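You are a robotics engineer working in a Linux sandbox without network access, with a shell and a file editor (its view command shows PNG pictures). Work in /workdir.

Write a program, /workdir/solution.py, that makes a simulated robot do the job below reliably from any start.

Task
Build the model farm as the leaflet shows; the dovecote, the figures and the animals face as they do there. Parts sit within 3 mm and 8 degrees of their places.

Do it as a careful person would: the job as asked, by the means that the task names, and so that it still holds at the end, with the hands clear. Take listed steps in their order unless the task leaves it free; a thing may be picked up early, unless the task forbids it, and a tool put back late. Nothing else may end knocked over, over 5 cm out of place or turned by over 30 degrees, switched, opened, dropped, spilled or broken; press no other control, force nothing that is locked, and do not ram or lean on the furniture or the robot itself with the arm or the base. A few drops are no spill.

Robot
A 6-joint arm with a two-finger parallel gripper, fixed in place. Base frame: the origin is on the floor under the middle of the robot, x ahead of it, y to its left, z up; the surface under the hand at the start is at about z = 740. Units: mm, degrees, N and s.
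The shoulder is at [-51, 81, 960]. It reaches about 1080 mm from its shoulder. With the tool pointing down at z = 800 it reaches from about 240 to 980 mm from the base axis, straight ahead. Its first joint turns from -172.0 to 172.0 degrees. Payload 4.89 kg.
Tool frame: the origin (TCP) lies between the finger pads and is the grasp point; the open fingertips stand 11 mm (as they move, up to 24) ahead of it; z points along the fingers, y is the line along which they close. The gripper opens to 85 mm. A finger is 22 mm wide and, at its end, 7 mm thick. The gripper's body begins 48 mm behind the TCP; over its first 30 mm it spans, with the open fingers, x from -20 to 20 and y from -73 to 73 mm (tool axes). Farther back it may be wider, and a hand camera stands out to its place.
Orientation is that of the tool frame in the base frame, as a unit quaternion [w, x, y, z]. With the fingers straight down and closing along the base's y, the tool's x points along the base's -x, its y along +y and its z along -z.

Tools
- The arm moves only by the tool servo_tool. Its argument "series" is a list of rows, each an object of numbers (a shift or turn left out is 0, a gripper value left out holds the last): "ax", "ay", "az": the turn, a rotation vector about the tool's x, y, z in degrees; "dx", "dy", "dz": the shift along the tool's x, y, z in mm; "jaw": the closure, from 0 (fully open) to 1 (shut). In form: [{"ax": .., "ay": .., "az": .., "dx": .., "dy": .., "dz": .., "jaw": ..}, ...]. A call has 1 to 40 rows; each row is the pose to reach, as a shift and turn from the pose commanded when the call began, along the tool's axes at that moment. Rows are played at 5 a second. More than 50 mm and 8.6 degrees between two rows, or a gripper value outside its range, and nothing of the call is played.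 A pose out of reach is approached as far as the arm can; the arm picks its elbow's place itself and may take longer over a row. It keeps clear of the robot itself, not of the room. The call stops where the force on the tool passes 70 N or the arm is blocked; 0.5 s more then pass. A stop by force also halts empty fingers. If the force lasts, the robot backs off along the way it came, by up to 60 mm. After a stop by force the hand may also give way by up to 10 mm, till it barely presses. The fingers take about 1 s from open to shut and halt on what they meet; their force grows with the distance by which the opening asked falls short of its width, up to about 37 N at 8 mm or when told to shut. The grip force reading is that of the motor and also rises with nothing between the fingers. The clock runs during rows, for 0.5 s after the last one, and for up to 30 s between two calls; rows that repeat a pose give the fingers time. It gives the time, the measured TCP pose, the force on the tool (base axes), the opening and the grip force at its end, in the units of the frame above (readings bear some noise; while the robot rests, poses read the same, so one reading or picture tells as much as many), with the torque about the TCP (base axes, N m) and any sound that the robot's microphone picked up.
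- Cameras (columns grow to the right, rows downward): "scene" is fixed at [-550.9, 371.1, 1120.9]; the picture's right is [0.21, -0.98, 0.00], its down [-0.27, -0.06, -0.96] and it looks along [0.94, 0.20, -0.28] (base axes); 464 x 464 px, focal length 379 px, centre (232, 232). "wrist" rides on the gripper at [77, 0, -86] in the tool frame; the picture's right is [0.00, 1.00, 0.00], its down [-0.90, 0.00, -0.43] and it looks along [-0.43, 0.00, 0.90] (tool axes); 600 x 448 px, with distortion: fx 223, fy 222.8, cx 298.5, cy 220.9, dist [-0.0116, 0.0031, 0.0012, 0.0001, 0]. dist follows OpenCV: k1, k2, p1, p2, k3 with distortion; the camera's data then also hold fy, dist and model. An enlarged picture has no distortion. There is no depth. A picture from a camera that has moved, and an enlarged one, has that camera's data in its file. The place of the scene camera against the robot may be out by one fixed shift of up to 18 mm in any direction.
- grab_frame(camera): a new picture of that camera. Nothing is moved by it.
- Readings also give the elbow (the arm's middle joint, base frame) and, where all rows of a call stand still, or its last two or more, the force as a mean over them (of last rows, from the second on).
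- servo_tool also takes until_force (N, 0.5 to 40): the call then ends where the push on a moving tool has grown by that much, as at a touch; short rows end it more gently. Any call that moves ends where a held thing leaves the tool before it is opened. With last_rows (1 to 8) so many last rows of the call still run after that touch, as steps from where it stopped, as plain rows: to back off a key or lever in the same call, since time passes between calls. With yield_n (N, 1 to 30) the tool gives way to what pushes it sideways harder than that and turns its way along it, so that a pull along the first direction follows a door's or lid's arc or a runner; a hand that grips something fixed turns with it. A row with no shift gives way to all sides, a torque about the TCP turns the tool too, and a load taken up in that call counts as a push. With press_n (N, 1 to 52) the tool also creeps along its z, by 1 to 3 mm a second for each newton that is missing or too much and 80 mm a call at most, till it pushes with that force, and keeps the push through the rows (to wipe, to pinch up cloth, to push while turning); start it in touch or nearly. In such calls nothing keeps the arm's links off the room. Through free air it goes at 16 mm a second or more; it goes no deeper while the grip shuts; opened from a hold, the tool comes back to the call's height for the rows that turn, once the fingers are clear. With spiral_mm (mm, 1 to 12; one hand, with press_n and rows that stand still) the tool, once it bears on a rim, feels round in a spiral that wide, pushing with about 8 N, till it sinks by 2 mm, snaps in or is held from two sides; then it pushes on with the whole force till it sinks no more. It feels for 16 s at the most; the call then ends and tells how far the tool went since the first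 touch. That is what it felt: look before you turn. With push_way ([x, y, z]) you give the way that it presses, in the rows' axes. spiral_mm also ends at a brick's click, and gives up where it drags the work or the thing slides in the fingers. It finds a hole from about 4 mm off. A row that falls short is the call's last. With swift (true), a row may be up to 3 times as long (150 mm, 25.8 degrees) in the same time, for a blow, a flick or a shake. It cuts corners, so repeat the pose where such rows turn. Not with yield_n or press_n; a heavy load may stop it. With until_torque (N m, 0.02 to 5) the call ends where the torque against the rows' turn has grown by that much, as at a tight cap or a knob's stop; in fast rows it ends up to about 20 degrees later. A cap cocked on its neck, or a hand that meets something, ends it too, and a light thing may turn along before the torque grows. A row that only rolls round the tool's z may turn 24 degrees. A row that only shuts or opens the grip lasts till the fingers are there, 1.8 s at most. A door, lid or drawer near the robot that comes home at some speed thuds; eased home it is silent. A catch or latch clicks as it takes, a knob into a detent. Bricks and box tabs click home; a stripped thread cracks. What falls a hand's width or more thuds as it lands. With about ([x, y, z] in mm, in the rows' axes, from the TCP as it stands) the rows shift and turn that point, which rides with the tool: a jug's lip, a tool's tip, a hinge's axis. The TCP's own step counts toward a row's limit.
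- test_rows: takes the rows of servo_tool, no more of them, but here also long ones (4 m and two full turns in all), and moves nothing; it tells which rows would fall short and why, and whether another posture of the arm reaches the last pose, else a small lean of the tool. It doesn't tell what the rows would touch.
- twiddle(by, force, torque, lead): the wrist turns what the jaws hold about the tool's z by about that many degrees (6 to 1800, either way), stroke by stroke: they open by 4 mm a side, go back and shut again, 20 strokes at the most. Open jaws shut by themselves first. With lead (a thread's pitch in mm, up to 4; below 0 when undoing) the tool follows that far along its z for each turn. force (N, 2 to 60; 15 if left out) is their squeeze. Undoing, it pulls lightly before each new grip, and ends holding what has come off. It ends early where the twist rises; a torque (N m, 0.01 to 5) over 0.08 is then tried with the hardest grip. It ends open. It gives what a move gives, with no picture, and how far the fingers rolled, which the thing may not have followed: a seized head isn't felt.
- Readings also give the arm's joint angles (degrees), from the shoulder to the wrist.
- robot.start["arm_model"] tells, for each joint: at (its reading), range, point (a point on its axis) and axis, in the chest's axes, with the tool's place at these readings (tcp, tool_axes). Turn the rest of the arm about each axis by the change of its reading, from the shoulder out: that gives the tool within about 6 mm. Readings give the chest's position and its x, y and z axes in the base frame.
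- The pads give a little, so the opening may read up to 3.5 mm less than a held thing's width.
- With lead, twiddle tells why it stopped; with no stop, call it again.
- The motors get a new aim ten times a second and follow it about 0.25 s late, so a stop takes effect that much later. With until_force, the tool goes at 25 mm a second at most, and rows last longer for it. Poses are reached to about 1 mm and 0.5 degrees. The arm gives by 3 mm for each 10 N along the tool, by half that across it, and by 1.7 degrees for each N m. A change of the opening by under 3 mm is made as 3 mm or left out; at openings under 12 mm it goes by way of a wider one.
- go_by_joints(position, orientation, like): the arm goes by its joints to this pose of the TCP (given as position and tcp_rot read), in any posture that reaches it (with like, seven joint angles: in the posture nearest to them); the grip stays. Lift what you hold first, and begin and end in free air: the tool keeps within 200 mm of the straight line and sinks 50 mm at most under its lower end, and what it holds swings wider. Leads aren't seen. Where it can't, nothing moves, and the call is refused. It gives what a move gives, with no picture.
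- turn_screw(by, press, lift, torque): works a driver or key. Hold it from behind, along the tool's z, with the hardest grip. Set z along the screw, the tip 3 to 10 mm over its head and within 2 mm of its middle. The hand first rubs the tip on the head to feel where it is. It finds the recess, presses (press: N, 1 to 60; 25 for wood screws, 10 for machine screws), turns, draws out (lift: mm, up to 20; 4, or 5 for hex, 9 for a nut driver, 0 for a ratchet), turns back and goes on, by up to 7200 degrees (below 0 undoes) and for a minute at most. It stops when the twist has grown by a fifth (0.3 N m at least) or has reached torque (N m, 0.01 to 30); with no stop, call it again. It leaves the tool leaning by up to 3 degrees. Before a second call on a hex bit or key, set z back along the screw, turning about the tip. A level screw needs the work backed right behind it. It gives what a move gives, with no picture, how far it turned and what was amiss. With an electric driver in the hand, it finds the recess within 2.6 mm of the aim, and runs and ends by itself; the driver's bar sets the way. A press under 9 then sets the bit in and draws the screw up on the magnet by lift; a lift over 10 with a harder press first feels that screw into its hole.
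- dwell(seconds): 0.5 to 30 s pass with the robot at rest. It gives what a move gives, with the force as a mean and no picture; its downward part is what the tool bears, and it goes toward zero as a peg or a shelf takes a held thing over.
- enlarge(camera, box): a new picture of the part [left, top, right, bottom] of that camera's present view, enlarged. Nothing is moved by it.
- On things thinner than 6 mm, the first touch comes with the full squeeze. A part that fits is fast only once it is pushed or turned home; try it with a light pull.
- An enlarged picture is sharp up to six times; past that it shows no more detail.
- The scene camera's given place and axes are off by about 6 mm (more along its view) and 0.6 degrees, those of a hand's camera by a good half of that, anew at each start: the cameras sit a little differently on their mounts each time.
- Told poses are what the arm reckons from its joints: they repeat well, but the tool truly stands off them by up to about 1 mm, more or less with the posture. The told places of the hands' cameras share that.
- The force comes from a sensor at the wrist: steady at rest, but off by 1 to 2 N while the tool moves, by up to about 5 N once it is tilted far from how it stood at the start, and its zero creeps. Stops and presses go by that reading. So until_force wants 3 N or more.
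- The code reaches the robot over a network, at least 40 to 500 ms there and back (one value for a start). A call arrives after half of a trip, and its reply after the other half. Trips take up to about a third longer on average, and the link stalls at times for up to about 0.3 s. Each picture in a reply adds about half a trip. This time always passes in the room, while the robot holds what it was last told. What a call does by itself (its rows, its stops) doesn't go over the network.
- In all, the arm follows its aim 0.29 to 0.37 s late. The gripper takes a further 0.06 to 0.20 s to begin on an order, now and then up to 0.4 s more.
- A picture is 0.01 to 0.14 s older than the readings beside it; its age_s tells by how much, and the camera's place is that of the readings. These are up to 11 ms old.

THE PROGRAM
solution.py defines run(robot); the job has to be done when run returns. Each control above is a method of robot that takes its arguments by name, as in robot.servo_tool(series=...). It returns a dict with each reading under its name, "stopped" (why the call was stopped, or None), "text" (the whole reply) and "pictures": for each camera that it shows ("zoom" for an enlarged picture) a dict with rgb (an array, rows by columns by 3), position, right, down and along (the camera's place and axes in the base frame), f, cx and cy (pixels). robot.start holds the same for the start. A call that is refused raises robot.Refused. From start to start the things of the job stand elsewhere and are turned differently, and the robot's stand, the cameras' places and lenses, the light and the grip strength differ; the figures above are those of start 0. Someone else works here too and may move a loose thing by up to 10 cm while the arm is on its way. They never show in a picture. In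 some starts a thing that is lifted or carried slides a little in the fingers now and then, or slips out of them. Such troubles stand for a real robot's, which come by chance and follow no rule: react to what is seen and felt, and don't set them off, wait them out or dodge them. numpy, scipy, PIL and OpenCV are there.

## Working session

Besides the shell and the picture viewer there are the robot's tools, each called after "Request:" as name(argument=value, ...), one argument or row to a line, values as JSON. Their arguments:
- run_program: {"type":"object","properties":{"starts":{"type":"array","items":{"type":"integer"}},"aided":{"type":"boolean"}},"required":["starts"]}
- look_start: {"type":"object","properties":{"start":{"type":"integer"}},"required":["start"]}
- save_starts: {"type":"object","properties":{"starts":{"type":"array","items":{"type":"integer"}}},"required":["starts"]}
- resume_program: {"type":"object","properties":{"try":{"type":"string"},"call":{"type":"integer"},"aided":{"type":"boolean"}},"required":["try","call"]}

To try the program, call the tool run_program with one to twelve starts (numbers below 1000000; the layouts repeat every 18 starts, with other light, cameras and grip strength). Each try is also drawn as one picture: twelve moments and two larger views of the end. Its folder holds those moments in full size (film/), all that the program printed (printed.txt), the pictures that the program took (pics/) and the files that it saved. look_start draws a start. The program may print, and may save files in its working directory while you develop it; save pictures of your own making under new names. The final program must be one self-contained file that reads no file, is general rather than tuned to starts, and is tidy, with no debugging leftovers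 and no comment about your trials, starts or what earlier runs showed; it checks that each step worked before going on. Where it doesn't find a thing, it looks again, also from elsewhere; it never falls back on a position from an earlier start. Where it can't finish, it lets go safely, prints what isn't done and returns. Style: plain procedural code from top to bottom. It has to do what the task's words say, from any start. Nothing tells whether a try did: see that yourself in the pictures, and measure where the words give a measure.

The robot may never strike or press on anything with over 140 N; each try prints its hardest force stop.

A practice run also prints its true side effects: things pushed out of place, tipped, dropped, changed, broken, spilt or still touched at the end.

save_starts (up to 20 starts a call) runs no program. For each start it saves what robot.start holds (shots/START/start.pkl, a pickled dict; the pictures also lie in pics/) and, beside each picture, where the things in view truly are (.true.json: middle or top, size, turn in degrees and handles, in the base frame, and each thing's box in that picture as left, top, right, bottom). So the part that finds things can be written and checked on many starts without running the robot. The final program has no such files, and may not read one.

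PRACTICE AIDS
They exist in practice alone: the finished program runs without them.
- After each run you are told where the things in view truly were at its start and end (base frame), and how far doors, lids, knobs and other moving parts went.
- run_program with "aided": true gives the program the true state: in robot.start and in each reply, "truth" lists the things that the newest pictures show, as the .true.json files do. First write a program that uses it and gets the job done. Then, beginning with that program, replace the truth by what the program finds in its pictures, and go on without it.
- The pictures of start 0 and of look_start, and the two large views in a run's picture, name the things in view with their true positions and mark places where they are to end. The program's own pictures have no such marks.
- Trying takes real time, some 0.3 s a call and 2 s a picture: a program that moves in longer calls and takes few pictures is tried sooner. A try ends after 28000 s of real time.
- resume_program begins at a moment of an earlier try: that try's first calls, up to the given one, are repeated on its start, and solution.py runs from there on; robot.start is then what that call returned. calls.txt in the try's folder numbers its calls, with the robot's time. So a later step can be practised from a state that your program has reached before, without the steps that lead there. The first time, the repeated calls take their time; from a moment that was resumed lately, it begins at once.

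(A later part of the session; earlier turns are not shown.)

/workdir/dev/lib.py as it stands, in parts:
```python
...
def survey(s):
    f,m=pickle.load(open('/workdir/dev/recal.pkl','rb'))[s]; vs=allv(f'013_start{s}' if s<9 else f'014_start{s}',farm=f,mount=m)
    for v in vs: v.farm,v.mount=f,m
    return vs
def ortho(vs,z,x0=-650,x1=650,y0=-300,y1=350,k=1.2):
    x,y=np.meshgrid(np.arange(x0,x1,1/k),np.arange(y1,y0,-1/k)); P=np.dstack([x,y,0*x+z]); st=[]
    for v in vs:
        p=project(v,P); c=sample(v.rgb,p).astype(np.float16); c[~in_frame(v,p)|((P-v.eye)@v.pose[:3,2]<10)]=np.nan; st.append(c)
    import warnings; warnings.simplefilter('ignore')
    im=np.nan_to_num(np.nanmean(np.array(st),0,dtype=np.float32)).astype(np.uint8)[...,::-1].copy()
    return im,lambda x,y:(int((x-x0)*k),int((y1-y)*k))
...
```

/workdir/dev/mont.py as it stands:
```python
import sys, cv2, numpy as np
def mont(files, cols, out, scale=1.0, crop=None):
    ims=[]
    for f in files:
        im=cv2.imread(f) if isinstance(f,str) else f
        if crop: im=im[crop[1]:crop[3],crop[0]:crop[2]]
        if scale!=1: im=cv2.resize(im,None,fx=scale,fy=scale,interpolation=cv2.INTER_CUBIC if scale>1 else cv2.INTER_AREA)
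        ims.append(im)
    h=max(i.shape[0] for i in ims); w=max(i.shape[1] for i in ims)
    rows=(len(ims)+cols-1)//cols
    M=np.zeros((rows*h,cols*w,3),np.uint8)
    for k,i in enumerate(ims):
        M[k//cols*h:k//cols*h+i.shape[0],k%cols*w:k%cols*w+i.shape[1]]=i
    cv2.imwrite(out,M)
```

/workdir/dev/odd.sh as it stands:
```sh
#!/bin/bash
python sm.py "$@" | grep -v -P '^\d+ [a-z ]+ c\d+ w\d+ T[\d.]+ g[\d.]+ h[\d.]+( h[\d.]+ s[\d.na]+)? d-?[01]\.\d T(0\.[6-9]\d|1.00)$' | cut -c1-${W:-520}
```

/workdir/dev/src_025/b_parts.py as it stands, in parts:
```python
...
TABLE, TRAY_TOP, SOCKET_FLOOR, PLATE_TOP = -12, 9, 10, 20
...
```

Request:
run_program(
  starts=[3602,3604,3607,3611,3614,3617],
  aided=true,
)

```text
start 3602: the program ran to its end; ended at 1785 s after 942 calls; force stops 0; side effects: none; picture: runs/026_start3602/film.png
truly, at the start (base frame, mm): long barn wall middle [424.0, 615.0, 789.0], turned -45.0 degrees; short barn wall middle [327.0, 546.0, 789.0], turned 63.0 degrees; short barn wall middle [290.0, 643.0, 789.0], turned -45.0 degrees; barn post middle [339.0, 601.0, 788.0], turned -45.0 degrees; barn post middle [375.0, 566.0, 788.0], turned -45.0 degrees; clay donkey middle [415.0, 525.0, 780.0], turned -45.0 degrees; barn beam middle [381.0, 239.0, 756.0], turned -30.0 degrees; barn roof middle [262.0, 495.0, 779.0], turned -45.0 degrees; dovecote foot middle [764.0, 255.0, 782.0], turned -45.0 degrees; dovecote loft middle [598.0, 117.0, 777.0], turned -45.0 degrees; dovecote roof middle [654.0, 53.0, 775.0], turned -45.0 degrees; brass finial middle [511.0, 212.0, 773.0], turned 131.0 degrees; model cypress middle [884.0, 156.0, 807.0], turned -45.0 degrees; model cypress middle [834.0, 106.0, 807.0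], turned -45.0 degrees; model well middle [820.0, 198.0, 768.0], turned -45.0 degrees; well canopy middle [748.0, 32.0, 764.0], turned 32.0 degrees
truly, at the end (base frame, mm): long barn wall middle [558.0, 467.0, 799.0], turned -45.0 degrees; short barn wall middle [578.0, 404.0, 799.0], turned -45.0 degrees; short barn wall middle [495.0, 486.0, 799.0], turned -45.0 degrees; barn post middle [465.0, 457.0, 798.0], turned -135.0 degrees; barn post middle [548.0, 373.0, 798.0], turned -135.0 degrees; clay donkey middle [525.0, 437.0, 790.0], turned 135.0 degrees; barn beam middle [507.0, 415.0, 831.0], turned 135.0 degrees; barn roof middle [534.0, 442.0, 857.0], turned -45.0 degrees; dovecote foot middle [651.0, 339.0, 792.0], turned -45.0 degrees; dovecote loft middle [651.0, 339.0, 839.0], turned -45.0 degrees; dovecote roof middle [651.0, 340.0, 879.0], turned -45.0 degrees; brass finial middle [651.0, 340.0, 912.0], turned 88.0 degrees; model cypress middle [624.0, 389.0, 817.0], turned -45.0 degrees; model cypress middle [835.0, 291.0, 753.0], turned -141.0 degrees; model well middle [564.0, 295.0, 778.0], turned -45.0 degrees; well canopy middle [565.0, 296.0, 809.0], turned -45.0 degrees
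Not done: cypress, sheep, shepherd, flower seller, hen keeper

start 3604: the program ran to its end; ended at 1253 s after 535 calls; force stops 0; side effects: none; picture: runs/026_start3604/film.png
truly, at the start (base frame, mm): long barn wall middle [354.0, 686.0, 789.0], turned -45.0 degrees; short barn wall middle [223.0, 841.0, 746.0], turned 135.0 degrees; short barn wall middle [113.0, 723.0, 746.0], turned 81.0 degrees; barn post middle [269.0, 672.0, 788.0], turned -45.0 degrees; barn post middle [304.0, 636.0, 788.0], turned -45.0 degrees; clay donkey middle [345.0, 596.0, 780.0], turned -45.0 degrees; barn beam middle [293.0, 349.0, 758.0], turned 113.0 degrees; barn roof middle [220.0, 563.0, 779.0], turned -78.0 degrees; dovecote foot middle [693.0, 325.0, 782.0], turned -45.0 degrees; dovecote loft middle [527.0, 187.0, 777.0], turned -45.0 degrees; dovecote roof middle [583.0, 124.0, 775.0], turned -45.0 degrees; brass finial middle [414.0, 349.0, 773.0], turned 14.0 degrees; model cypress middle [813.0, 226.0, 807.0], turned -45.0 degrees; model cypress middle [764.0, 177.0, 807.0], turned -45.0 degrees; model well middle [750.0, 269.0, 768.0], turned -45.0 degrees; well canopy middle [657.0, 17.0, 759.0], turned -83.0 degrees
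truly, at the end (base frame, mm): long barn wall middle [488.0, 537.0, 799.0], turned -45.0 degrees; short barn wall middle [425.0, 557.0, 799.0], turned 135.0 degrees; short barn wall middle [507.0, 474.0, 799.0], turned 135.0 degrees; barn post middle [394.0, 527.0, 798.0], turned -135.0 degrees; barn post middle [478.0, 444.0, 798.0], turned -135.0 degrees; clay donkey middle [458.0, 504.0, 790.0], turned -45.0 degrees; barn beam middle [436.0, 486.0, 831.0], turned -46.0 degrees; barn roof middle [463.0, 512.0, 857.0], turned 135.0 degrees; dovecote foot middle [580.0, 410.0, 792.0], turned -45.0 degrees; dovecote loft middle [580.0, 409.0, 839.0], turned -45.0 degrees; dovecote roof middle [580.0, 410.0, 879.0], turned -135.0 degrees; brass finial middle [580.0, 410.0, 912.0], turned 79.0 degrees; model cypress middle [624.0, 380.0, 817.0], turned -45.0 degrees; model cypress middle [554.0, 459.0, 817.0], turned 135.0 degrees; model well middle [493.0, 365.0, 778.0], turned -45.0 degrees; well canopy middle [493.0, 365.0, 808.0], turned 135.0 degrees
The farm is built.

start 3607: the program ran to its end; ended at 1445 s after 749 calls; force stops 0; side effects: none; picture: runs/026_start3607/film.png
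truly, at the start (base frame, mm): long barn wall middle [354.0, 686.0, 789.0], turned -45.0 degrees; short barn wall middle [214.0, 818.0, 746.0], turned 58.0 degrees; short barn wall middle [219.0, 714.0, 789.0], turned -45.0 degrees; barn post middle [269.0, 672.0, 788.0], turned -45.0 degrees; barn post middle [304.0, 636.0, 788.0], turned -45.0 degrees; clay donkey middle [345.0, 596.0, 780.0], turned -45.0 degrees; barn beam middle [287.0, 396.0, 758.0], turned -53.0 degrees; barn roof middle [205.0, 549.0, 779.0], turned 28.0 degrees; dovecote foot middle [693.0, 325.0, 782.0], turned -45.0 degrees; dovecote loft middle [527.0, 187.0, 777.0], turned -45.0 degrees; dovecote roof middle [548.0, 94.0, 775.0], turned -100.0 degrees; brass finial middle [486.0, 226.0, 773.0], turned -76.0 degrees; model cypress middle [813.0, 226.0, 807.0], turned -45.0 degrees; model cypress middle [764.0, 177.0, 807.0], turned -45.0 degrees; model well middle [750.0, 269.0, 768.0], turned -45.0 degrees; well canopy middle [621.0, 43.0, 759.0], turned -91.0 degrees
truly, at the end (base frame, mm): long barn wall middle [488.0, 537.0, 799.0], turned -45.0 degrees; short barn wall middle [508.0, 474.0, 799.0], turned -45.0 degrees; short barn wall middle [424.0, 557.0, 799.0], turned -45.0 degrees; barn post middle [478.0, 444.0, 798.0], turned -45.0 degrees; barn post middle [395.0, 527.0, 798.0], turned -135.0 degrees; clay donkey middle [458.0, 503.0, 790.0], turned -45.0 degrees; barn beam middle [436.0, 486.0, 831.0], turned 135.0 degrees; barn roof middle [463.0, 511.0, 857.0], turned 135.0 degrees; dovecote foot middle [580.0, 410.0, 792.0], turned -45.0 degrees; dovecote loft middle [580.0, 410.0, 839.0], turned -45.0 degrees; dovecote roof middle [580.0, 409.0, 879.0], turned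 -45.0 degrees; brass finial middle [580.0, 409.0, 912.0], turned -17.0 degrees; model cypress middle [828.0, 317.0, 753.0], turned -141.0 degrees; model cypress middle [554.0, 459.0, 817.0], turned 136.0 degrees; model well middle [493.0, 365.0, 778.0], turned -45.0 degrees; well canopy middle [492.0, 365.0, 808.0], turned 135.0 degrees
Not done: cypress, sheep, shepherd, flower seller, hen keeper

start 3611: the program ran to its end; ended at 496 s after 252 calls; force stops 0; side effects: none; picture: runs/026_start3611/film.png
truly, at the start (base frame, mm): long barn wall middle [389.0, 721.0, 789.0], turned -45.0 degrees; short barn wall middle [278.0, 644.0, 789.0], turned -46.0 degrees; short barn wall middle [103.0, 717.0, 746.0], turned -49.0 degrees; barn post middle [304.0, 707.0, 788.0], turned -45.0 degrees; barn post middle [339.0, 672.0, 788.0], turned -45.0 degrees; clay donkey middle [333.0, 425.0, 780.0], turned 12.0 degrees; barn beam middle [274.0, 481.0, 758.0], turned 42.0 degrees; barn roof middle [197.0, 568.0, 779.0], turned 117.0 degrees; dovecote foot middle [728.0, 361.0, 782.0], turned -45.0 degrees; dovecote loft middle [562.0, 223.0, 777.0], turned -45.0 degrees; dovecote roof middle [619.0, 159.0, 775.0], turned -45.0 degrees; brass finial middle [397.0, 368.0, 773.0], turned 52.0 degrees; model cypress middle [848.0, 262.0, 807.0], turned -45.0 degrees; model cypress middle [799.0, 212.0, 807.0], turned -45.0 degrees; model well middle [785.0, 304.0, 768.0], turned -45.0 degrees; well canopy middle [706.0, -2.0, 763.0], turned 38.0 degrees
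truly, at the end (base frame, mm): long barn wall middle [501.0, 692.0, 758.0], turned -38.0 degrees; short barn wall middle [460.0, 592.0, 799.0], turned -45.0 degrees; short barn wall middle [543.0, 509.0, 799.0], turned -45.0 degrees; barn post middle [304.0, 707.0, 788.0], turned -45.0 degrees; barn post middle [339.0, 672.0, 788.0], turned -45.0 degrees; clay donkey middle [333.0, 425.0, 780.0], turned 12.0 degrees; barn beam middle [274.0, 481.0, 758.0], turned 42.0 degrees; barn roof middle [197.0, 568.0, 779.0], turned 117.0 degrees; dovecote foot middle [728.0, 361.0, 782.0], turned -45.0 degrees; dovecote loft middle [562.0, 223.0, 777.0], turned -45.0 degrees; dovecote roof middle [619.0, 159.0, 775.0], turned -45.0 degrees; brass finial middle [397.0, 368.0, 773.0], turned 52.0 degrees; model cypress middle [848.0, 262.0, 807.0], turned -45.0 degrees; model cypress middle [799.0, 212.0, 807.0], turned -45.0 degrees; model well middle [785.0, 304.0, 768.0], turned -45.0 degrees; well canopy middle [706.0, -2.0, 763.0], turned 38.0 degrees
Not done: long wall, post, post, donkey, beam, barn roof, well, dovecote foot, canopy, dovecote loft, dovecote roof, finial, cypress, cypress, sheep, shepherd, flower seller, hen keeper

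start 3614: the program ran to its end; ended at 865 s after 494 calls; force stops 0; side effects: none; picture: runs/026_start3614/film.png
truly, at the start (base frame, mm): long barn wall middle [424.0, 686.0, 789.0], turned -45.0 degrees; short barn wall middle [193.0, 663.0, 789.0], turned 162.0 degrees; short barn wall middle [290.0, 714.0, 789.0], turned -45.0 degrees; barn post middle [339.0, 672.0, 788.0], turned -45.0 degrees; barn post middle [375.0, 636.0, 788.0], turned -45.0 degrees; clay donkey middle [152.0, 507.0, 749.0], turned 134.0 degrees; barn beam middle [425.0, 342.0, 758.0], turned -29.0 degrees; barn roof middle [262.0, 566.0, 779.0], turned -45.0 degrees; dovecote foot middle [764.0, 325.0, 782.0], turned -45.0 degrees; dovecote loft middle [598.0, 187.0, 777.0], turned -45.0 degrees; dovecote roof middle [654.0, 124.0, 775.0], turned -45.0 degrees; brass finial middle [523.0, 289.0, 773.0], turned 170.0 degrees; model cypress middle [884.0, 226.0, 807.0], turned -45.0 degrees; model cypress middle [834.0, 177.0, 807.0], turned -45.0 degrees; model well middle [820.0, 269.0, 768.0], turned -45.0 degrees; well canopy middle [720.0, -44.0, 763.0], turned 68.0 degrees
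truly, at the end (base frame, mm): long barn wall middle [424.0, 686.0, 789.0], turned -45.0 degrees; short barn wall middle [495.0, 557.0, 799.0], turned 135.0 degrees; short barn wall middle [638.0, 578.0, 778.0], turned -41.0 degrees; barn post middle [339.0, 672.0, 788.0], turned -45.0 degrees; barn post middle [375.0, 636.0, 788.0], turned -45.0 degrees; clay donkey middle [152.0, 507.0, 749.0], turned 134.0 degrees; barn beam middle [425.0, 342.0, 758.0], turned -29.0 degrees; barn roof middle [262.0, 566.0, 779.0], turned -45.0 degrees; dovecote foot middle [764.0, 325.0, 782.0], turned -45.0 degrees; dovecote loft middle [598.0, 187.0, 777.0], turned -45.0 degrees; dovecote roof middle [654.0, 124.0, 775.0], turned -45.0 degrees; brass finial middle [523.0, 289.0, 773.0], turned 170.0 degrees; model cypress middle [884.0, 226.0, 807.0], turned -45.0 degrees; model cypress middle [834.0, 177.0, 807.0], turned -45.0 degrees; model well middle [820.0, 269.0, 768.0], turned -45.0 degrees; well canopy middle [720.0, -44.0, 763.0], turned 68.0 degrees
Not done: short wall, long wall, post, post, donkey, beam, barn roof, well, dovecote foot, canopy, dovecote loft, dovecote roof, finial, cypress, cypress, sheep, shepherd, flower seller, hen keeper

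start 3617: the program ran to its end; ended at 1126 s after 543 calls; force stops 0; side effects: mf arch on the floor; picture: runs/026_start3617/film.png
truly, at the start (base frame, mm): long barn wall middle [318.0, 721.0, 789.0], turned -45.0 degrees; short barn wall middle [237.0, 803.0, 789.0], turned -45.0 degrees; short barn wall middle [184.0, 750.0, 789.0], turned -45.0 degrees; barn post middle [233.0, 707.0, 788.0], turned -45.0 degrees; barn post middle [269.0, 672.0, 788.0], turned -45.0 degrees; clay donkey middle [362.0, 328.0, 780.0], turned 89.0 degrees; barn beam middle [233.0, 440.0, 758.0], turned 48.0 degrees; barn roof middle [70.0, 623.0, 779.0], turned 68.0 degrees; dovecote foot middle [658.0, 361.0, 782.0], turned -45.0 degrees; dovecote loft middle [491.0, 223.0, 777.0], turned -45.0 degrees; dovecote roof middle [548.0, 159.0, 775.0], turned -45.0 degrees; brass finial middle [266.0, 352.0, 761.0], turned -5.0 degrees; model cypress middle [778.0, 262.0, 807.0], turned -45.0 degrees; model cypress middle [728.0, 212.0, 807.0], turned -45.0 degrees; model well middle [714.0, 304.0, 768.0], turned -45.0 degrees; well canopy middle [380.0, 199.0, 747.0], turned 97.0 degrees
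truly, at the end (base frame, mm): long barn wall middle [453.0, 573.0, 799.0], turned -45.0 degrees; short barn wall middle [472.0, 510.0, 799.0], turned 135.0 degrees; short barn wall middle [389.0, 592.0, 799.0], turned -45.0 degrees; barn post middle [442.0, 479.0, 798.0], turned -45.0 degrees; barn post middle [359.0, 563.0, 798.0], turned -135.0 degrees; clay donkey middle [423.0, 539.0, 790.0], turned -45.0 degrees; barn beam middle [400.0, 521.0, 831.0], turned -45.0 degrees; barn roof middle [427.0, 548.0, 857.0], turned -45.0 degrees; dovecote foot middle [544.0, 445.0, 792.0], turned -45.0 degrees; dovecote loft middle [491.0, 223.0, 777.0], turned -45.0 degrees; dovecote roof middle [548.0, 159.0, 775.0], turned -45.0 degrees; brass finial middle [266.0, 352.0, 761.0], turned -5.0 degrees; model cypress middle [778.0, 262.0, 807.0], turned -45.0 degrees; model cypress middle [728.0, 212.0, 807.0], turned -45.0 degrees; model well middle [458.0, 401.0, 778.0], turned -45.0 degrees; clay shepherd middle [590.0, 308.0, 786.0], turned -45.0 degrees
Not done: canopy, dovecote loft, dovecote roof, finial, cypress, cypress, sheep, shepherd, flower seller, hen keeper
```

```bash
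cd /workdir/dev; W=520 ./odd.sh 026_start3602 026_start3604 026_start3607 026_start3611 026_start3614 026_start3617 | grep -E "==|DROP|<|NOPLAN|no plan" | awk 'length>0' | cut -c1-420 | head -70
```

```text
== 026_start3602
177 long wall c1 w12 T0.99 g12.0 <note DROP [-275. 79. 127.]> <long wall 0.83 [-274. 82. 0.] t0 y0>
216 long wall c2 w12 T0.79 g12.0 <note DROP [-272. 81. 127.]> <long wall 0.42 [-75. 69. 10.] t0 y0> <long wall 0.66 [-186. -19. 124.] t92 y49> <long wall 0.53 [-274. 79. 0.] t0 y-1> <long wall 1.28 [-264. 81. 4.] t4 y1>
384 donkey c6 w17 T0.99 g16.8 <note DROP [-215. 10. 148.]> <donkey 0.35 [-220. 10. -0.] t0 y-0> <donkey 0.75F [-142. -1. 101.] t100 y-110>
424 donkey HOP c26 w18 T0.50 <donkey 0.41 [-220. 10. 0.] t0 y0> <donkey 0.65 [-224. 8. 33.] t87 y-11> <donkey 0.39 [-219. 10. -0.] t0 y0> <donkey 0.85 [-227. 12. 28.] t78 y176>
645 barn roof c3 w18 T0.85 g17.9 <note DROP [-271. -97. 164.]> <barn roof 0.08 [-75. 35. 78.] t0 y-0> <barn roof 0.69F [115. 146. 200.] t89 y-139>
682 barn roof HOP c26 w18 T0.40 <barn roof 0.16 [-75. 35. 78.] t0 y-0> <barn roof 0.58F [151. 191. 244.] t113 y56> <barn roof 0.12 [-75. 35. 78.] t0 y-0> <barn roof 0.92 [-269. -95. 1.] t1 y28>
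775 barn roof c5 w18 T0.43 <barn roof 0.33 [-269. -95. 2.] t0 y29> <barn roof 1.07 [-323. -118. 0.] t1 y27>
829 well c2 w38 T1.00 g38.0 <note DROP [ 70. -40. 82.]> <well 0.32 [ 50. -48. 10.] t0 y1> <well 1.29 [ 68. -39. 20.] t0 y-14>
1122 cypress c10 w20 T0.90 g21.2 <note DROP [275. 27. 207.]> <cypress -1.00 [375. 10. 0.] t0 y0> <cypress 0.60F [-237. 73. 112.] t97 y64> <cypress 0.10F [232. 34. 122.] t4 y124> <cypress 0.55F [266. 126. 214.] t95 y179> <cypress -0.01 [376. 10. -0.] t0 y90> <cypress 0.56F [266. 102. 154.] t89 y1> <cypress 0.12F [232. 35. 122.] t4 y124> <cypress 0.41 [367. 120. 30.] t98 y-109> <cypress 0.15F [232. 34. 122.] t4 y124> <
1330 cypress c10 w21 T0.91 g21.2 h0.75 h0.74 snan d8.4 d10.4 GA0.4 h0.78 h0.63 snan d0.5 T0.91 <cypress 0.04 [375. 80. 0.] t0 y-0> <cypress 0.59F [296. 125. 207.] t95 y1> <cypress 0.03 [375. 80. -0.] t0 y0> <cypress 0.64F [273. 109. 169.] t87 y105> <cypress 0.00 [375. 80. 0.] t0 y0> <cypress 0.37 [377. 126. 14.] t81 y-41> <cypress 0.16F [232. 34. 122.] t4 y124> <cypress 0.31 [280. 87. 119.] t174 y12> <cypress 0.10 [3
== 026_start3604
101 short wall c17 w38 T0.94 g37.8 <note DROP [-413. -36. 107.]> <short wall -1.00 [-390. 80. 0.] t0 y0> <short wall 0.48 [ 70. 132. 11.] t87 y-87> <short wall 0.33 [-134. 39. 10.] t0 y-0> <short wall 1.22 [-398. -55. 14.] t104 y-2>
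208 short wall c14 w38 T0.92 g37.8 <note DROP [-312. -110. 140.]> <short wall -1.00 [-390. 80. 0.] t0 y0> <short wall 0.50 [110. 132. 9.] t87 y92> <short wall 0.02 [-390. 6. -0.] t0 y180> <short wall 1.15 [-334. -212. 6.] t90 y-156>
374 short wall HOP c26 w75 T0.96 g75.3 <note DROP [-325. -70. 98.]> <short wall 0.00 [-390. 6. -0.] t0 y-180> <short wall 1.00 [-318. -73. 38.] t109 y-127>
802 canopy c13 w40 T0.98 g40.2 h0.95 h0.95 s1.00 d0.1 T0.90 <note straighten 3.44 1.55> s0.84 T0.90
== 026_start3607
144 short wall c19 w38 T0.95 g37.8 H#85:0.75>0.95[-0,1,2d] h0.93 s0.98 d9.3 d12.1 GA2.1 H#94:0.84>0.95[-3,1,3d] h0.95 s0.99 d1.0 <note plate 0.93 [-0.06 0. -0.02] 0.01> T0.88
363 beam c3 w18 T0.81 g17.9 <note DROP [-109. -134. 69.]> <beam 0.12 [-75. -1. 73.] t0 y0> <beam 1.06 [-106. -129. -1.] t2 y174>
469 well c2 w38 T0.99 g37.8 <note DROP [108. -22. 82.]> <well 0.34 [300. 67. 0.] t0 y0> <well 1.22 [ 91. -29. 21.] t1 y-1>
542 dovecote foot c1 w48 T0.92 g48.0 <note DROP [ 80. 45. 110.]> <dovecote foot 1.12 [80. 45. 10.] t0 y-0>
721 cypress c10 w20 T0.88 g20.7 <note DROP [351. 80. 150.]> <cypress -1.00 [375. 80. 0.] t0 y0> <cypress 0.55F [ 75. 116. 190.] t93 y-90> <cypress -0.01 [375. 80. 0.] t0 y-0> <cypress 0.29 [377. 124. 24.] t96 y-53> <cypress 0.03 [375. 80. -0.] t0 y0> <cypress 0.41 [169. 126. 21.] t93 y88> <cypress 0.08 [375. 80. 0.] t0 y0> <cypress 0.47 [141. 50. 180.] t98 y-96> <cypress 0.11F [324. 87. 65.] t7 y25> <cypress 0.30 [24
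944 cypress c10 w20 T0.85 g21.1 h0.72 h0.74 snan d9.1 d10.0 GA-0.0 h0.60 h0.64 snan d8.3 d10.0 GA-0.0 h0.59 h0.80 snan d-0.0 T0.84 <cypress 0.15F [324. 87. 65.] t7 y25> <cypress 0.40 [198. 123. 29.] t100 y78> <cypress 0.01 [375. 80. -0.] t0 y0> <cypress 0.57F [298. 117. 186.] t95 y-8> <cypress 0.06 [375. 79. -0.] t0 y0> <cypress 0.54 [138. 45. 201.] t98 y93> <cypress 0.11F [324. 87. 65.] t7 y25> <cypress 0.31 [260. 1
== 026_start3611
90 short wall c1 w12 T0.97 g12.0 <note DROP [-229. -14. 117.]> <short wall 0.34F [-161. 24. 84.] t0 y0> <short wall 0.85 [-161. -70. 12.] t5 y-18>
146 short wall c2 w12 T0.59 g0.0 <short wall 0.19 [-162. -70. 12.] t5 y-19> <short wall 1.19 [-222. -35. 13.] t78 y-1>
208 short wall c14 w38 T0.85 g38.0 <note DROP [ 8. 40. 103.]> <short wall 0.26 [-15. 40. 10.] t0 y-1> <short wall 1.12 [-20. 39. 27.] t91 y145>
252 short wall c22 w38 T1.00 g38.0 <note DROP [-41. 44. 103.]> <short wall 0.34 [-15. 39. 10.] t0 y-0> <short wall 1.13 [-10. 37. 27.] t91 y155>
288 short wall c18 w38 T0.98 g38.0 <note DROP [-72. 52. 86.]> <short wall 0.30 [-16. 39. 10.] t0 y-0> <short wall 1.07 [-15. 34. 27.] t91 y161>
356 long wall c1 w12 T0.98 g12.0 <note DROP [-166. 75. 134.]> <long wall 0.40 [-74. 71. 10.] t0 y0> <long wall 0.80F [-120. 104. 142.] t89 y-155>
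400 long wall c12 w12 T0.36 <long wall 0.25 [-75. 69. 10.] t0 y0> <long wall 0.84F [-111. 187. 175.] t88 y153>
418 long wall HOP c22 w75 T0.52 g0.0 <long wall 0.22 [-73. 70. 10.] t0 y-0> <long wall 0.81 [-202. 99. 19.] t107 y-173> <no plan long wall> <slide None> <no plan long wall> <slide None> <no plan long wall> <slide None> <no plan long wall> <slide None> <no plan long wall> <slide None> <468 lost long wall 0.39 0.4> <long wall 0.63 [-202. 99. 19.] t107 y-173> <long wall 0.51 [-73. 132. 71.] t91 y-70> <long wall 0.79 [-2
== 026_start3614
144 short wall c1 w12 T0.98 g12.1 <note DROP [-91. 31. 193.]> <short wall -1.00 [-390. 80. 0.] t0 y0> <short wall 0.51 [ 71. 119. 19.] t84 y90> <short wall -1.00 [-390. 80. 0.] t0 y0> <short wall 0.42 [-130. 134. 15.] t91 y-89> <short wall 0.09 [-390. 5. -0.] t0 y89> <short wall 0.69F [-340. -301. 1.] t43 y-86>
271 short wall c5 w12 T0.46 <short wall 0.18 [-390. 80. 0.] t0 y90> <short wall 0.54 [-287. -171. 17.] t8 y-88> <short wall 0.74F [-340. -301. 1.] t43 y-86>
376 short wall c5 w12 T0.41 <note plate 0.97 [ 0.06 -0.07 -0.01] -0.01> <short wall 0.24 [-389. 80. 0.] t0 y90> <short wall 0.57 [-285. -170. 16.] t5 y-88> <short wall 0.54F [-340. -301. 1.] t43 y-86> <short wall 0.45 [317. 117. 83.] t143 y-90> <short wall 0.09 [-389. 5. -0.] t0 y89> <short wall 0.43 [382. 112. 9.] t12 y90> <note plate 0.97 [ 0.1 -0.09 -0.01] -0.03> <short wall -1.00 [-390. 80. 0.] t0 y0> <short wall
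== 026_start3617
438 well c2 w38 T1.00 g38.1 <note DROP [108. -22. 82.]> <well 0.30 [300. 68. 0.] t0 y90> <well 1.27 [107. -21. 20.] t0 y-1>
482 well c4 w38 T0.95 g38.1 <note DROP [ 69. -49. 82.]> <well 0.34 [ 49. -49. 10.] t0 y0> <well 1.23 [ 65. -43. 20.] t0 y1>
556 dovecote foot c1 w48 T0.97 g47.9 <note DROP [140. 54. 109.]> <dovecote foot 0.24 [80. 47. 10.] t0 y1> <dovecote foot 1.15 [140. 53. 20.] t0 y-0>
598 dovecote foot c2 w48 T0.97 g47.9 <note DROP [ 80. 45. 110.]> <dovecote foot 1.20 [80. 45. 10.] t0 y-0>
641 canopy c17 w40 T0.98 g39.9 !stopped in row 7: the held thing left the tool; the commande <canopy 0.14 [ 50. -49. 28.] t3 y0> <canopy 0.49F [ 51. 117. 25.] t88 y-92> <canopy 0.10 [ 49. -48. 28.] t7 y-0> <canopy 0.34 [ 219. -167. 98.] t142 y7> <canopy 0.13 [ 50. -47. 28.] t7 y1> <canopy 0.45 [254. 124. 18.] t77 y-162> <canopy 0.07 [ 50. -47. 28.] t3 y-1> <canopy 0.40 [263. 114. 52.] t120 y-175> <canopy 0.20 [ 51. -
```

```bash
cd /workdir/dev && sed -n '140,300p' src/g_search.py; sed -n '/^def leaflet/,/^def /p' src/b_parts.py; python - <<'E'
import cv2,numpy as np,glob
ims=[]
for r in ('3602','3614','3611','3607'):
    f=sorted(glob.glob(f'/workdir/runs/026_start{r}/film/*'))
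    print(f[-3:]) if r=='3602' else 0
    im=cv2.imread(f'/workdir/runs/026_start{r}/film.png')[600:1000]
    ims.append(im[:,120:520])
cv2.imwrite('m1.png',np.vstack([np.hstack(ims[:2]),np.hstack(ims[2:])]))
E
```

```text
def true_facing(kind, T, views, others):
    """Of the quarter turns of a pose, the one that the part's one-sided marks bear out best."""
    if kind.marks is None:
        return T
    poses = [T @ turn(Z, yaw) for yaw in (0, 90, 180, 270)]
    merits = np.array([10., 0, 0, 0])
    for (number, U), view in itertools.product(enumerate(poses), views):
        chosen = outline(kind.marks, U, view, others + view.hand)[0]
        if len(chosen) > 3:
            rim = kind.marks.rim
            pixels, normals, scale = edge_frames(view, apply(U, rim.at[chosen]), rim.way[chosen] @ U[:3, :3].T)
            offset, contrast = find_edges(view, pixels, normals, max(1.5, 1.2 * scale.mean()))
            merits[number] += ((np.abs(offset) < np.maximum(1, .6 * scale)) * np.clip(contrast / .06 - .15, 0, 1) - .3).sum()
    return poses[merits.argmax()]


def lower(job, kind, poses):
    """Lets each pose down till the part touches what lies below."""
    poses[:, 2, 3] -= headroom([job.heights], poses, kind.cloud[:len(kind.corners) + 70])[0]
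    return poses


def tumble(kind, count):
    """Random ways in which the part may lie, some of them leaning."""
    leans = RANDOM.normal(size=(count, 3)) * (14, 14, 0) * (RANDOM.random((count, 1)) < .35)
    yaws = RANDOM.uniform(0, 360, (count, 1)) * Z
    poses = np.array([turn_onto(down, -Z) for down in kind.lies])
    poses = poses[RANDOM.integers(len(poses), size=count) * (RANDOM.random(count) < .8)]
    poses[:, :3, :3] = (Rotation.from_rotvec(leans, degrees=True) * Rotation.from_rotvec(yaws, degrees=True)).as_matrix() @ poses[:, :3, :3]
    return poses


def scatter(job, kind, views, region, count):
    """Random resting poses that put some spot of the part where the views show edges and its colour."""
    x, y = (a.ravel() for a in np.meshgrid(*[np.arange(low, high, 5.) for low, high in region]))
    ground = np.c_[x, y, job.heights.take(cells(np.c_[x, y]))]
    points = np.vstack([ground + Z * height for height in (6, 18, 36)])
    spots = RANDOM.integers(SPOTS, size=count)
    materials, numbers = np.unique(kind.shape.skin.material[spots], return_inverse=True)
    total, seen = np.zeros((len(materials), len(points))), np.ones(len(points))
    for view in views:
        pixels = pixel_numbers(view, project(view, points))
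        shown = np.flatnonzero(view.codes.take(pixels) != BLANK)
        total[:, shown] += (job.colours[materials[:, None], view.codes.take(pixels[shown])]
                            + 20 * np.minimum(view.density.take(pixels[shown]), .1) - 1)
        seen[shown] += 1
    poses = tumble(kind, count)
    poses[:, :3, 3] = -np.einsum("pij,pj->pi", poses[:, :3, :3], kind.shape.skin.at[spots])
    for number, chance in enumerate(np.exp(2.5 * (total + 1) / seen) * (seen > 1)):
        poses[numbers == number, :3, 3] += RANDOM.choice(points, (numbers == number).sum(), p=chance / chance.sum())
    return lower(job, kind, poses)


def jiggle(kind, poses, size):
    """Random changes of the poses: mostly small, now and then a quarter or half turn or a wholly new way to lie."""
    count = len(poses)
    sizes = size * RANDOM.choice((.3, .6, 1), (count, 1))
    turns = RANDOM.normal(size=(count, 3)) * sizes * 50 / np.maximum(np.ptp(kind.corners, axis=0)[[[1, 0, 0], [2, 2, 1]]].max(0) / 2, 12)
    turns = np.einsum("pij,pj->pi", poses[:, :3, :3], turns)
    turns[RANDOM.random(count) < .5, :2] = 0
    flips = np.eye(3)[RANDOM.integers(3, size=count)] * RANDOM.choice((0, 90, 180, 270), (count, 1), p=(.85, .04, .07, .04))
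    moved = poses.copy()
    moved[:, :3, :3] = (Rotation.from_rotvec(turns, degrees=True).as_matrix() @ poses[:, :3, :3]
                        @ Rotation.from_rotvec(flips, degrees=True).as_matrix())
    fresh = RANDOM.random(count) < size / 30
    moved[fresh, :3, :3] = tumble(kind, fresh.sum())[:, :3, :3]
    moved[:, :3, 3] += (poses - moved)[:, :3, :3] @ kind.shape.middle + RANDOM.normal(size=(count, 3)) * sizes
    return moved


def distance(kind, T, U):
    """How far the part's corners move from one pose to the other, at the most; poses that look alike count as one."""
    return np.linalg.norm(spread(U @ np.array(kind.alike), kind.corners) - apply(T, kind.corners), axis=2).max(1).min()


def distinct(kind, poses, merits):
    """The five best poses that differ from each other."""
    best = []
    for T in poses[np.argsort(-merits)[:300]]:
        if len(best) < 5 and all(distance(kind, T, U) > 6 for U in best):
            best.append(T)
    return best


def search(job, kind, views, region, effort):
    """Improves many random poses step by step; no place may take up more than a part of them. Gives the best few."""
    poses = scatter(job, kind, views, region, 6000 * effort)
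    merits = WEIGHTS @ likeness(job, kind, poses, views, 30, 5)
    for keep, count, size, rounds in ((360, 30, 8, 3), (150, 45, 5, 4), (70, 80, 3, 5), (36, 150, 1.6, 5)):
        poses = poses[np.argsort(-merits)[:3000]]
        middles = spread(poses, kind.shape.middle[None])[:, 0]
        rivals = np.tril(cdist(middles, middles) < 35, -1).sum(1)
        poses = poses[rivals < keep * effort / 4][:keep * effort]
        for _ in range(rounds):
            tries = np.vstack([poses, lower(job, kind, jiggle(kind, np.tile(poses, (6, 1, 1)), size))])
            merits = (WEIGHTS @ likeness(job, kind, tries, views, count, .8 + size * .4)).reshape(7, -1)
            poses, merits = tries[merits.argmax(0) * len(poses) + np.arange(len(poses))], merits.max(0)
    return distinct(kind, poses, merits)


def overlaps(job, part, T):
    """Tells whether the part at this pose would be inside another part, by more than its tenon."""
    points = part.kind.shape.skin.at[:200]
    points = apply(T, points[points[:, 2] > part.kind.depth])
    return any((gaps(shape, apply(inverse(U), points)).min(1) < -1.5).mean() > .06
               or np.linalg.norm(apply(U, shape.middle) - apply(T, part.kind.shape.middle)) < 6
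               for shape, U, _ in obstacles(job, part)[1:] if np.linalg.norm(U[:3, 3] - T[:3, 3]) < 170)


def borne(job, kind, T):
    """Tells whether the part at this pose touches known things on all sides of its centre, and so can rest there."""
    points = apply(T, kind.cloud)
    touching = (points - apply(T, kind.centre))[points[:, 2] < job.wide[1].take(cells(points)) + 3]
    ways = np.array([apply(turn(Z, heading), X) for heading in range(0, 360, 30)])
    return len(touching) > 0 and (touching @ ways.T).max(0).min() > -8


def sits(kind, T, place):
    """Tells whether a part at this pose is in a place. The canopy may lean there."""
    return kind is place.kind and distance(kind, T, place.pose) < (10 if kind.build is canopy else 4.5)


def choose(job, part, guesses, views, least, **options):
    """Gives the part the best of the guessed poses, if the views bear it out; else a fair guess is kept as a hint.
    A place that it may have been set into needs less proof."""
    others = obstacles(job, part)
    fits = [judge(job, part.kind, T, views, others, **options) for T in guesses]
    fits = sorted([fit for fit in fits if not overlaps(job, part, fit[1])],
                  key=lambda fit: -fit[0] - .15 * borne(job, part.kind, fit[1]))
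    trace(job, "choose", part.kind.name, *[f"{m:.2f}{'' if borne(job, part.kind, T) else 'F'} {T[:3, 3].round()} t{angle(T[:3, 2], Z):.0f} y{np.degrees(np.arctan2(T[1, 0], T[0, 0])):.0f};" for m, T in fits])  # DEV
    if fits and any(place.tries and sits(part.kind, fits[0][1], place) for place in job.places):
        least = min(least, .58)
    if fits and fits[0][0] > least:
        part.pose = true_facing(part.kind, settle(job, part.kind, fits[0], views, others)[1], views, others)
    elif fits and fits[0][0] > .45 and part.last is None:
        part.last = fits[0][1]


def find_parts(job, views, region, effort=1, least=.7):
    """Looks for all lost parts in the views, large ones first: in their slots and places and where they were last,
    if they have at least such a merit there, then anywhere in the region."""
    lost = sorted([part for part in job.parts if part.pose is None], key=lambda part: -len(part.kind.shape.skin.at))
    map_heights(job)
    prepare(job, views, [])
    for part in lost:
        slots = [pose((*slot, 0)) @ turn(Z, yaw) for slot in part.kind.slots for yaw in (0, 90, 180, 270)[:4 // len(part.kind.alike) + 1]]
        slots += [place.pose @ T for place in job.places if place.kind is part.kind and place.tries for T in part.kind.play]
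        slots += [] if part.last is None else [part.last]
        slots = np.reshape([T for T in slots if not overlaps(job, part, T)], (-1, 4, 4))
        merits = WEIGHTS @ likeness(job, part.kind, slots, views)
        choose(job, part, slots[np.argsort(-merits)[:3]], views, least, reaches=(3, 2, 1.2, .8), slack=(2, 2, .3, .7, .7, 2))
    for part in [part for part in lost if part.pose is None]:
        map_heights(job)
        prepare(job, views, obstacles(job)[1:])
        choose(job, part, search(job, part.kind, views, region, effort), views, .68, reaches=(3, 2, 1.2, .8))
    map_heights(job)
def leaflet():
    """The room that the leaflet on its stand may take."""
    return [hull(WHITE, [(x, y, z) for x in (-135, 440) for y, z in ((135, TABLE), (275, 280), (520, TABLE))])]


def finger_tip(gap):
['/workdir/runs/026_start3602/film/09_1253s.png', '/workdir/runs/026_start3602/film/10_1468s.png', '/workdir/runs/026_start3602/film/11_1785s.png']
```

View /workdir/dev/m1.png

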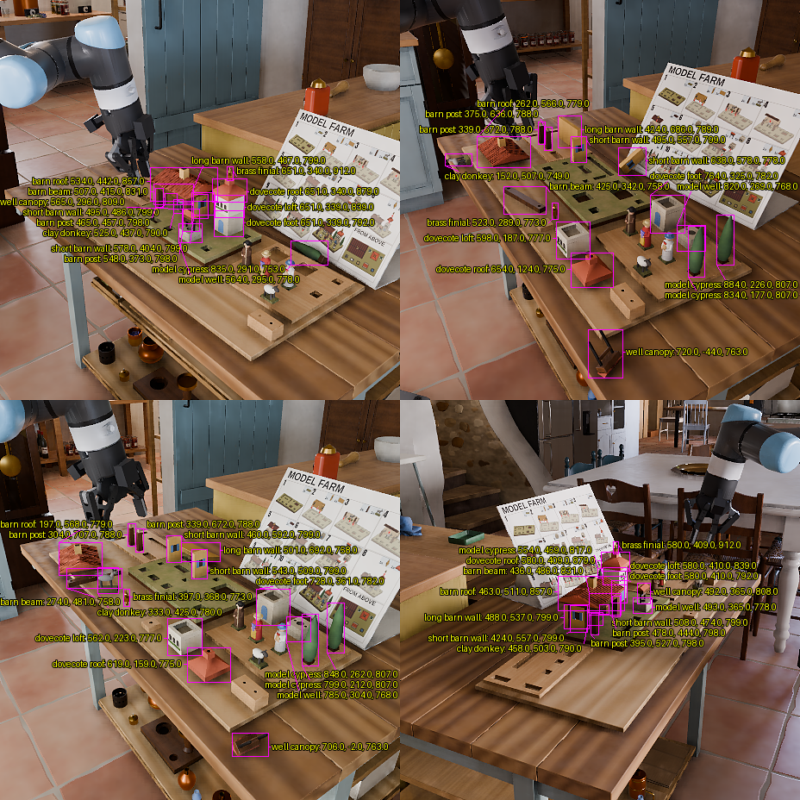

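```bash
cd /workdir/dev && cat lib.py | head -50; ls ../shots | head -30 | tr '\n' ' '; python - <<'E'
import json,glob
f=glob.glob('/workdir/shots/0/pics/*scene.true.json')[0]
t=json.load(open(f))
t=t if isinstance(t,list) else t.get('things',t)
print([x['name'] for x in t]); print(t[0])
E
cat src/f_plate.py
```

```text
import glob, pickle, time, sys
for _f in sorted(glob.glob('/workdir/dev/src/[a-z]_*.py')):
    exec(compile(open(_f).read(),_f,'exec'))
from mont import mont
np.set_printoptions(suppress=True,linewidth=200,precision=2)
def trace(*a): pass
def draw(view,items,k=1,col=(0,255,0),crop=True,others=[]):
    im=cv2.resize(view.rgb.astype(np.uint8)[...,::-1],None,fx=k,fy=k,interpolation=cv2.INTER_CUBIC).copy(); allp=[]
    for shape,T in items:
        ch,c=outline(shape,T,view,others+view.hand,3000); p=(project(view,apply(T,shape.rim.at[ch]))+.5)*k-.5; allp.append(p)
        for q in p: cv2.circle(im,(int(q[0]*16),int(q[1]*16)),10,col,-1,cv2.LINE_AA,4)
    if crop and len(np.vstack(allp)):
        p=np.vstack(allp); a=np.maximum(p.min(0)-15,0).astype(int); b=(p.max(0)+15).astype(int); im=im[a[1]:b[1],a[0]:b[0]]
    return im[::-1,::-1].copy()
def fitbox(im,w,h):
    s=min(w/im.shape[1],h/im.shape[0]); return cv2.resize(im,None,fx=s,fy=s,interpolation=cv2.INTER_AREA if s<1 else cv2.INTER_CUBIC)
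def loadv(run,n,farm=None,mount=None):
    d=pickle.load(open(f'/workdir/runs/{run}/v/{n:04d}.pkl','rb')) if isinstance(n,int) else pickle.load(open(n,'rb'))
    v=SimpleNamespace(**d); v.rgb=cv2.imdecode(v.png,1); del v.png; v.edges=None; v.light=(v.rgb/np.float32(255))**2.2
    farm=v.farm if farm is None else farm; place_view(v,farm,v.mount if mount is None else mount)
    v.hand=[(hand(round(v.gap)).front,inverse(farm)@v.tool,1)]; return v
def allv(run,**k): return [loadv(run,f,**k) for f in sorted(glob.glob(f'/workdir/runs/{run}/v/*.pkl'))]
def survey(s):
    f,m=pickle.load(open('/workdir/dev/recal.pkl','rb'))[s]; vs=allv(f'013_start{s}' if s<9 else f'014_start{s}',farm=f,mount=m)
    for v in vs: v.farm,v.mount=f,m
    return vs
def ortho(vs,z,x0=-650,x1=650,y0=-300,y1=350,k=1.2):
    x,y=np.meshgrid(np.arange(x0,x1,1/k),np.arange(y1,y0,-1/k)); P=np.dstack([x,y,0*x+z]); st=[]
    for v in vs:
        p=project(v,P); c=sample(v.rgb,p).astype(np.float16); c[~in_frame(v,p)|((P-v.eye)@v.pose[:3,2]<10)]=np.nan; st.append(c)
    import warnings; warnings.simplefilter('ignore')
    im=np.nan_to_num(np.nanmean(np.array(st),0,dtype=np.float32)).astype(np.uint8)[...,::-1].copy()
    return im,lambda x,y:(int((x-x0)*k),int((y1-y)*k))
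def fakejob(s,vs=None):
    vs=vs or survey(s); job=SimpleNamespace(farm=vs[6].farm,mount=vs[6].mount,ground=np.full(MAP_SIZE,TABLE,np.float32),furniture=solid(furniture()),shoulder=np.array([60,0,960.]))
    raise_heights(job.ground,solid(furniture()+leaflet()),np.eye(4)); job.lawn=model(plate(),area=1e4); job.lawn=trimmed(job.lawn,job.lawn.rim.at[:,2]>19); job.plate=np.eye(4); job.parts,job.places=make_parts(job.lawn)
    for v in vs[:6]: place_view(v,job.farm,job.mount); v.hand=[(hand(round(v.gap)).front,inverse(job.farm)@v.tool,1)]
    rim=model(furniture()+plate()[1:],1.5,1e5).rim.at; job.leaflet=solid(leaflet()); job.seams=rim[(rim[:,2]>-13)&(rim[:,1]<200)]; job.colours=colour_table(vs[:6]); job.camera=inverse(vs[6].tool)@vs[6].told; job.tool=inverse(job.farm)@vs[6].tool; map_heights(job); return job
def against_truth(job,s):
    import tr; o=tr.origin(s); out=[]
    N={'long barn wall':long_wall,'short barn wall':short_wall,'barn post':post,'barn beam':beam,'barn roof':barn_roof,'dovecote foot':dovecote_foot,'dovecote loft':dovecote_loft,'dovecote roof':dovecote_roof,'brass finial':finial,'model well':well,'model cypress':cypress,'clay donkey':donkey}
    for t in tr.truth(s):
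        b=canopy if 'canopy' in t['name'] else N.get(t['name'])
        if b is None: continue
        p=tr.W(t['centre'])-o; c=[(np.linalg.norm(apply(q.pose,q.kind.shape.middle)-p),q) for q in job.parts if q.kind.build is b and q.pose is not None]
        if not c: out.append(b.__name__+' MISSING'); continue
        d,q=min(c,key=lambda c:c[0]); dt=min(abs(angle((q.pose@A)[:3,2],Z)-t['tilt']) for A in q.kind.alike)
        dy=min(abs((np.degrees(np.arctan2((q.pose@A)[1,0],(q.pose@A)[0,0]))-t['yaw']-45+180)%360-180) for A in q.kind.alike) if t['tilt']<30 and b is not finial else 0
        if d>(4.5 if b is donkey else 2.2) or dt>3 or dy>3: out.append(f'{b.__name__} d{d:.1f} dt{dt:.0f} dy{dy:.0f}')
    out+=[q.kind.name+' None' for q in job.parts if q.pose is None]
0 1 10 11 12 13 14 15 16 17 2 3 4 5 6 7 8 9 ['long barn wall', 'short barn wall', 'short barn wall', 'barn post', 'barn post', 'clay donkey', 'barn beam', 'barn roof', 'dovecote foot', 'dovecote loft', 'dovecote roof', 'brass finial', 'model cypress', 'model cypress', 'model well', 'well canopy']
{'name': 'long barn wall', 'centre': [283.0, 757.0, 789.0], 'size': [130.0, 12.0, 75.0], 'yaw': -45.0, 'tilt': 0, 'foot_top_z': [752.0, 827.0], 'box': [125, 239, 178, 276]}


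# ------------------------------------------------------------------------------------------------------------- plate

def match_plate(view, level):
    """Looks for the plate in a view whose frame has the board at this level. Gives a merit and the plate's pose."""
    cell, count = 3, 400
    ray = apply(view.pose, (*(view.size / 2 - view.centre) / view.f, 1)) - view.eye
    middle = view.eye + ray * np.clip((level + PLATE_TOP - view.eye[2]) / min(ray[2], -1e-3), 0, 1200)
    x, y = np.meshgrid(*[(np.arange(count) - count / 2) * cell + m for m in middle[:2]])
    pixels = project(view, np.dstack([x, y, 0 * x + level + PLATE_TOP]))
    red, green, blue = np.log(sample(view.rgb, pixels).astype(np.float32) + 8).transpose(2, 0, 1)
    seen = in_frame(view, pixels).astype(np.float32)
    olive = green - red + .3 * np.clip(green - blue, 0, .5) - .3 * np.clip(4.2 - green, 0, 1)
    usual = cv2.blur(olive * seen, (151, 151)) / (cv2.blur(seen, (151, 151)) + 1e-3)
    olive = np.clip((olive - usual - .07) / .06, -1, 1) * seen
    u, v = np.meshgrid(*[(np.arange(141) - 70) * cell] * 2)
    pattern = np.where((abs(u) < 155) & (abs(v) < 90), 1, -.5 * ((abs(u) < 175) & (abs(v) < 110)))
    for sx, sy, length, width in SOCKETS:
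        pattern[(abs(u - sx) < length / 2) & (abs(v - sy) < width / 2)] = -2
    best = -1, None
    for yaw in range(0, 360, 3):
        turned = cv2.warpAffine(pattern.astype(np.float32), cv2.getRotationMatrix2D((70, 70), -yaw, 1), (141, 141))
        _, merit, _, (i, j) = cv2.minMaxLoc(cv2.filter2D(olive, -1, turned / np.abs(pattern).sum().item()))
        if merit > best[0]:
            best = merit, pose((x[j, i], y[j, i], level)) @ turn(Z, yaw)
    return best


def set_farm(job, farm):
    job.farm = farm
    job.aim = job.tool = inverse(farm) @ job.told


def find_plate(job):
    """Finds the plate roughly: by the start's pictures first, then by searching round the robot from high up."""
    level = TABLE_HEIGHT - TABLE
    guesses = [match_plate(place_view(make_view(picture), job.farm, job.mount), level)
               for picture in job.robot.start["pictures"].values()]
    spots = [T[:3, 3] for _, T in sorted(guesses, key=lambda guess: -guess[0])] + [job.tool[:3, 3]]
    spots += [apply(turn(Z, a), 620 * X) for a in (0, 35, 70, -35, -70)]
    for spot in spots[:1] + spots:
        over = pose((*spot[:2], level + 350), job.tool[:3, :3])
        if leeway(job, over) < 0 or not go(job, raised(job.tool, over[2, 3] - job.tool[2, 3])) or not go(job, over):
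            continue
        view = snap(job, cube((*spot[:2], level), (230, 230, 0)))
        merit, T = match_plate(view, level)
        trace(job, "plate", merit, [g[0] for g in guesses])  # DEV
        if merit > .45:
            set_farm(job, T)
            return place_view(view, job.farm, job.mount)
    return None


def socket_rims(view):
    """Points on the near rims of the sockets that the view shows, and the ways from them into the green."""
    points, normals = [], []
    for x, y, *size in SOCKETS:
        for normal, share in itertools.product((X, -X, Y, -Y), np.linspace(-.33, .33, 5)):
            points.append((x, y, PLATE_TOP) + (normal / 2 + np.cross(Z, normal) * share) * (*size, 0))
            normals.append(normal)
    points, normals = np.array(points), np.array(normals)
    keep = (((view.eye - points) * normals).sum(1) > 0) & in_sight(view, points, view.hand)
    return points[keep], normals[keep]


def stripe_borders():
    """Points round the light stripes on the open fingers, in the tool's frame, and the ways from them into these."""
    top, rows = finger_tip(85) - 37.1, []
    for side in (-1, 1):
        rows += [(11, side * 44.17, z, 0, side, 0) for z in np.linspace(top + 2, top + 29, 60)]
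        rows += [(11, side * 49.23, z, 0, -side, 0) for z in np.linspace(top + 2, top + 15, 40)]
        rows += [(11, side * y, top, 0, 0, 1) for y in np.linspace(45.2, 48.2, 50)]
    return np.hsplit(np.array(rows), 2)


def bright_edges(view, points, normals, reach):
    """Looks near the points for where it gets brighter along the normals. Gives the points and normals for which it
    does, and the pixels."""
    if not len(points):
        return points, normals, points[:, :2]
    steps = np.arange(-reach - 1.5, reach + 1.5, .04)
    pixels = project(view, points[:, None] + normals[:, None] * steps[:, None])
    slope = ndimage.gaussian_filter1d(sample(view.light, pixels)[..., 1], 10, order=1, mode="nearest")
    best = np.arange(len(points)), (slope * (np.abs(steps) < reach)).argmax(1)
    keep = (slope[best] > .0006) & (np.abs(steps[best[1]]) < reach - .05)
    return points[keep], normals[keep], pixels[best][keep]


def edge_misses(view, points, normals, pixels, facing):
    """How far the edges seen lie from the points, measured in the faces that bear them."""
    rays = np.c_[(pixels - view.centre) / view.f, np.ones(len(pixels))] @ view.pose[:3, :3].T
    lengths = (points - view.eye) @ facing / (rays @ facing)
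    return ((view.eye + rays * lengths[:, None] - points) * normals).sum(1)


def solve_mount(job, views, fingers):
    """Solves for the plate's pose and the hand camera's true place. Tells whether all the edges agree."""
    rough, guess = job.farm, np.zeros(13)

    def misses(x):
        rows = [edge_misses(place_view(view, rough @ nudge(x), x[6:]), *edges, Z) for view, edges in zip(views, rims)]
        return np.concatenate(rows + [edge_misses(place_view(fingers, fingers.tool, x[6:]), *stripes, X),
                                      x[6:] / (40, 40, 60, 4, 4, 4, 3)])

    for reach, close in ((9, 0), (8, 0), (5, 0), (3, 0), (1.5, 2.5), (1.2, 1.5), (1, 1)):
        rims = [bright_edges(place_view(view, rough @ nudge(guess), guess[6:]), *socket_rims(view), reach) for view in views]
        stripes = bright_edges(place_view(fingers, fingers.tool, guess[6:]), *stripe_borders(), close)
        fit = least_squares(misses, guess, loss="cauchy", f_scale=max(reach, close) / 4)
        guess = fit.x
    set_farm(job, rough @ nudge(guess[:6] * (1, 1, 1, 0, 0, 1)))
    job.mount = guess[6:]
    for view in views:
        place_view(view, job.farm, job.mount)
    trace(job, "calibrated", guess, len(fit.fun), len(stripes[0]), np.median(np.abs(fit.fun)))  # DEV
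    return sum(len(edges[0]) for edges in rims) > 250 and np.median(np.abs(fit.fun)) < .3


def plate_views(job):
    """Pictures of the plate from five sides."""
    map_heights(job)
    return [view for azimuth, slant, side in ((-135, 35, 180), (-90, 40, -90), (-45, 35, 0), (45, 25, 60), (0, 0, -60))
            for view in look(job, PLATE_TOP * Z, (150, 85, 0), azimuth, slant, 290, side)]


def calibrate(job):
    """Pictures the plate from several sides, and the fingers; from that, sets up the farm's frame, the camera and
    the colours. Tells whether it worked."""
    views = [find_plate(job)]
    if views[0] is None:
        return False
    fingers = snap(job, apply(job.tool, cube((0, 0, finger_tip(85) - 19), (13, 54, 23))))
    views += plate_views(job)
    if not solve_mount(job, views, fingers):
        return False
    job.colours = colour_table(views)
    return True
```

```bash
cd /workdir/dev && python - <<'E'
from lib import *
ims=[]
for s in range(18):
    vs=survey(s)
    im,px=ortho([v for v in vs if v.eye[1]<60],TABLE,x0=-200,x1=480,y0=100,y1=230,k=.93)
    for y in (135,160,185): cv2.line(im,px(-200,y),px(-170,y),(0,255,255),1)
    for x in (-100,0,100,200,300,400): cv2.line(im,px(x,100),px(x,108),(0,255,255),1)
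    cv2.putText(im,str(s),(30,14),0,.5,(0,255,255),1); ims.append(im)
mont(ims,2,'m1.png')
E
```

```text
(no output)
```

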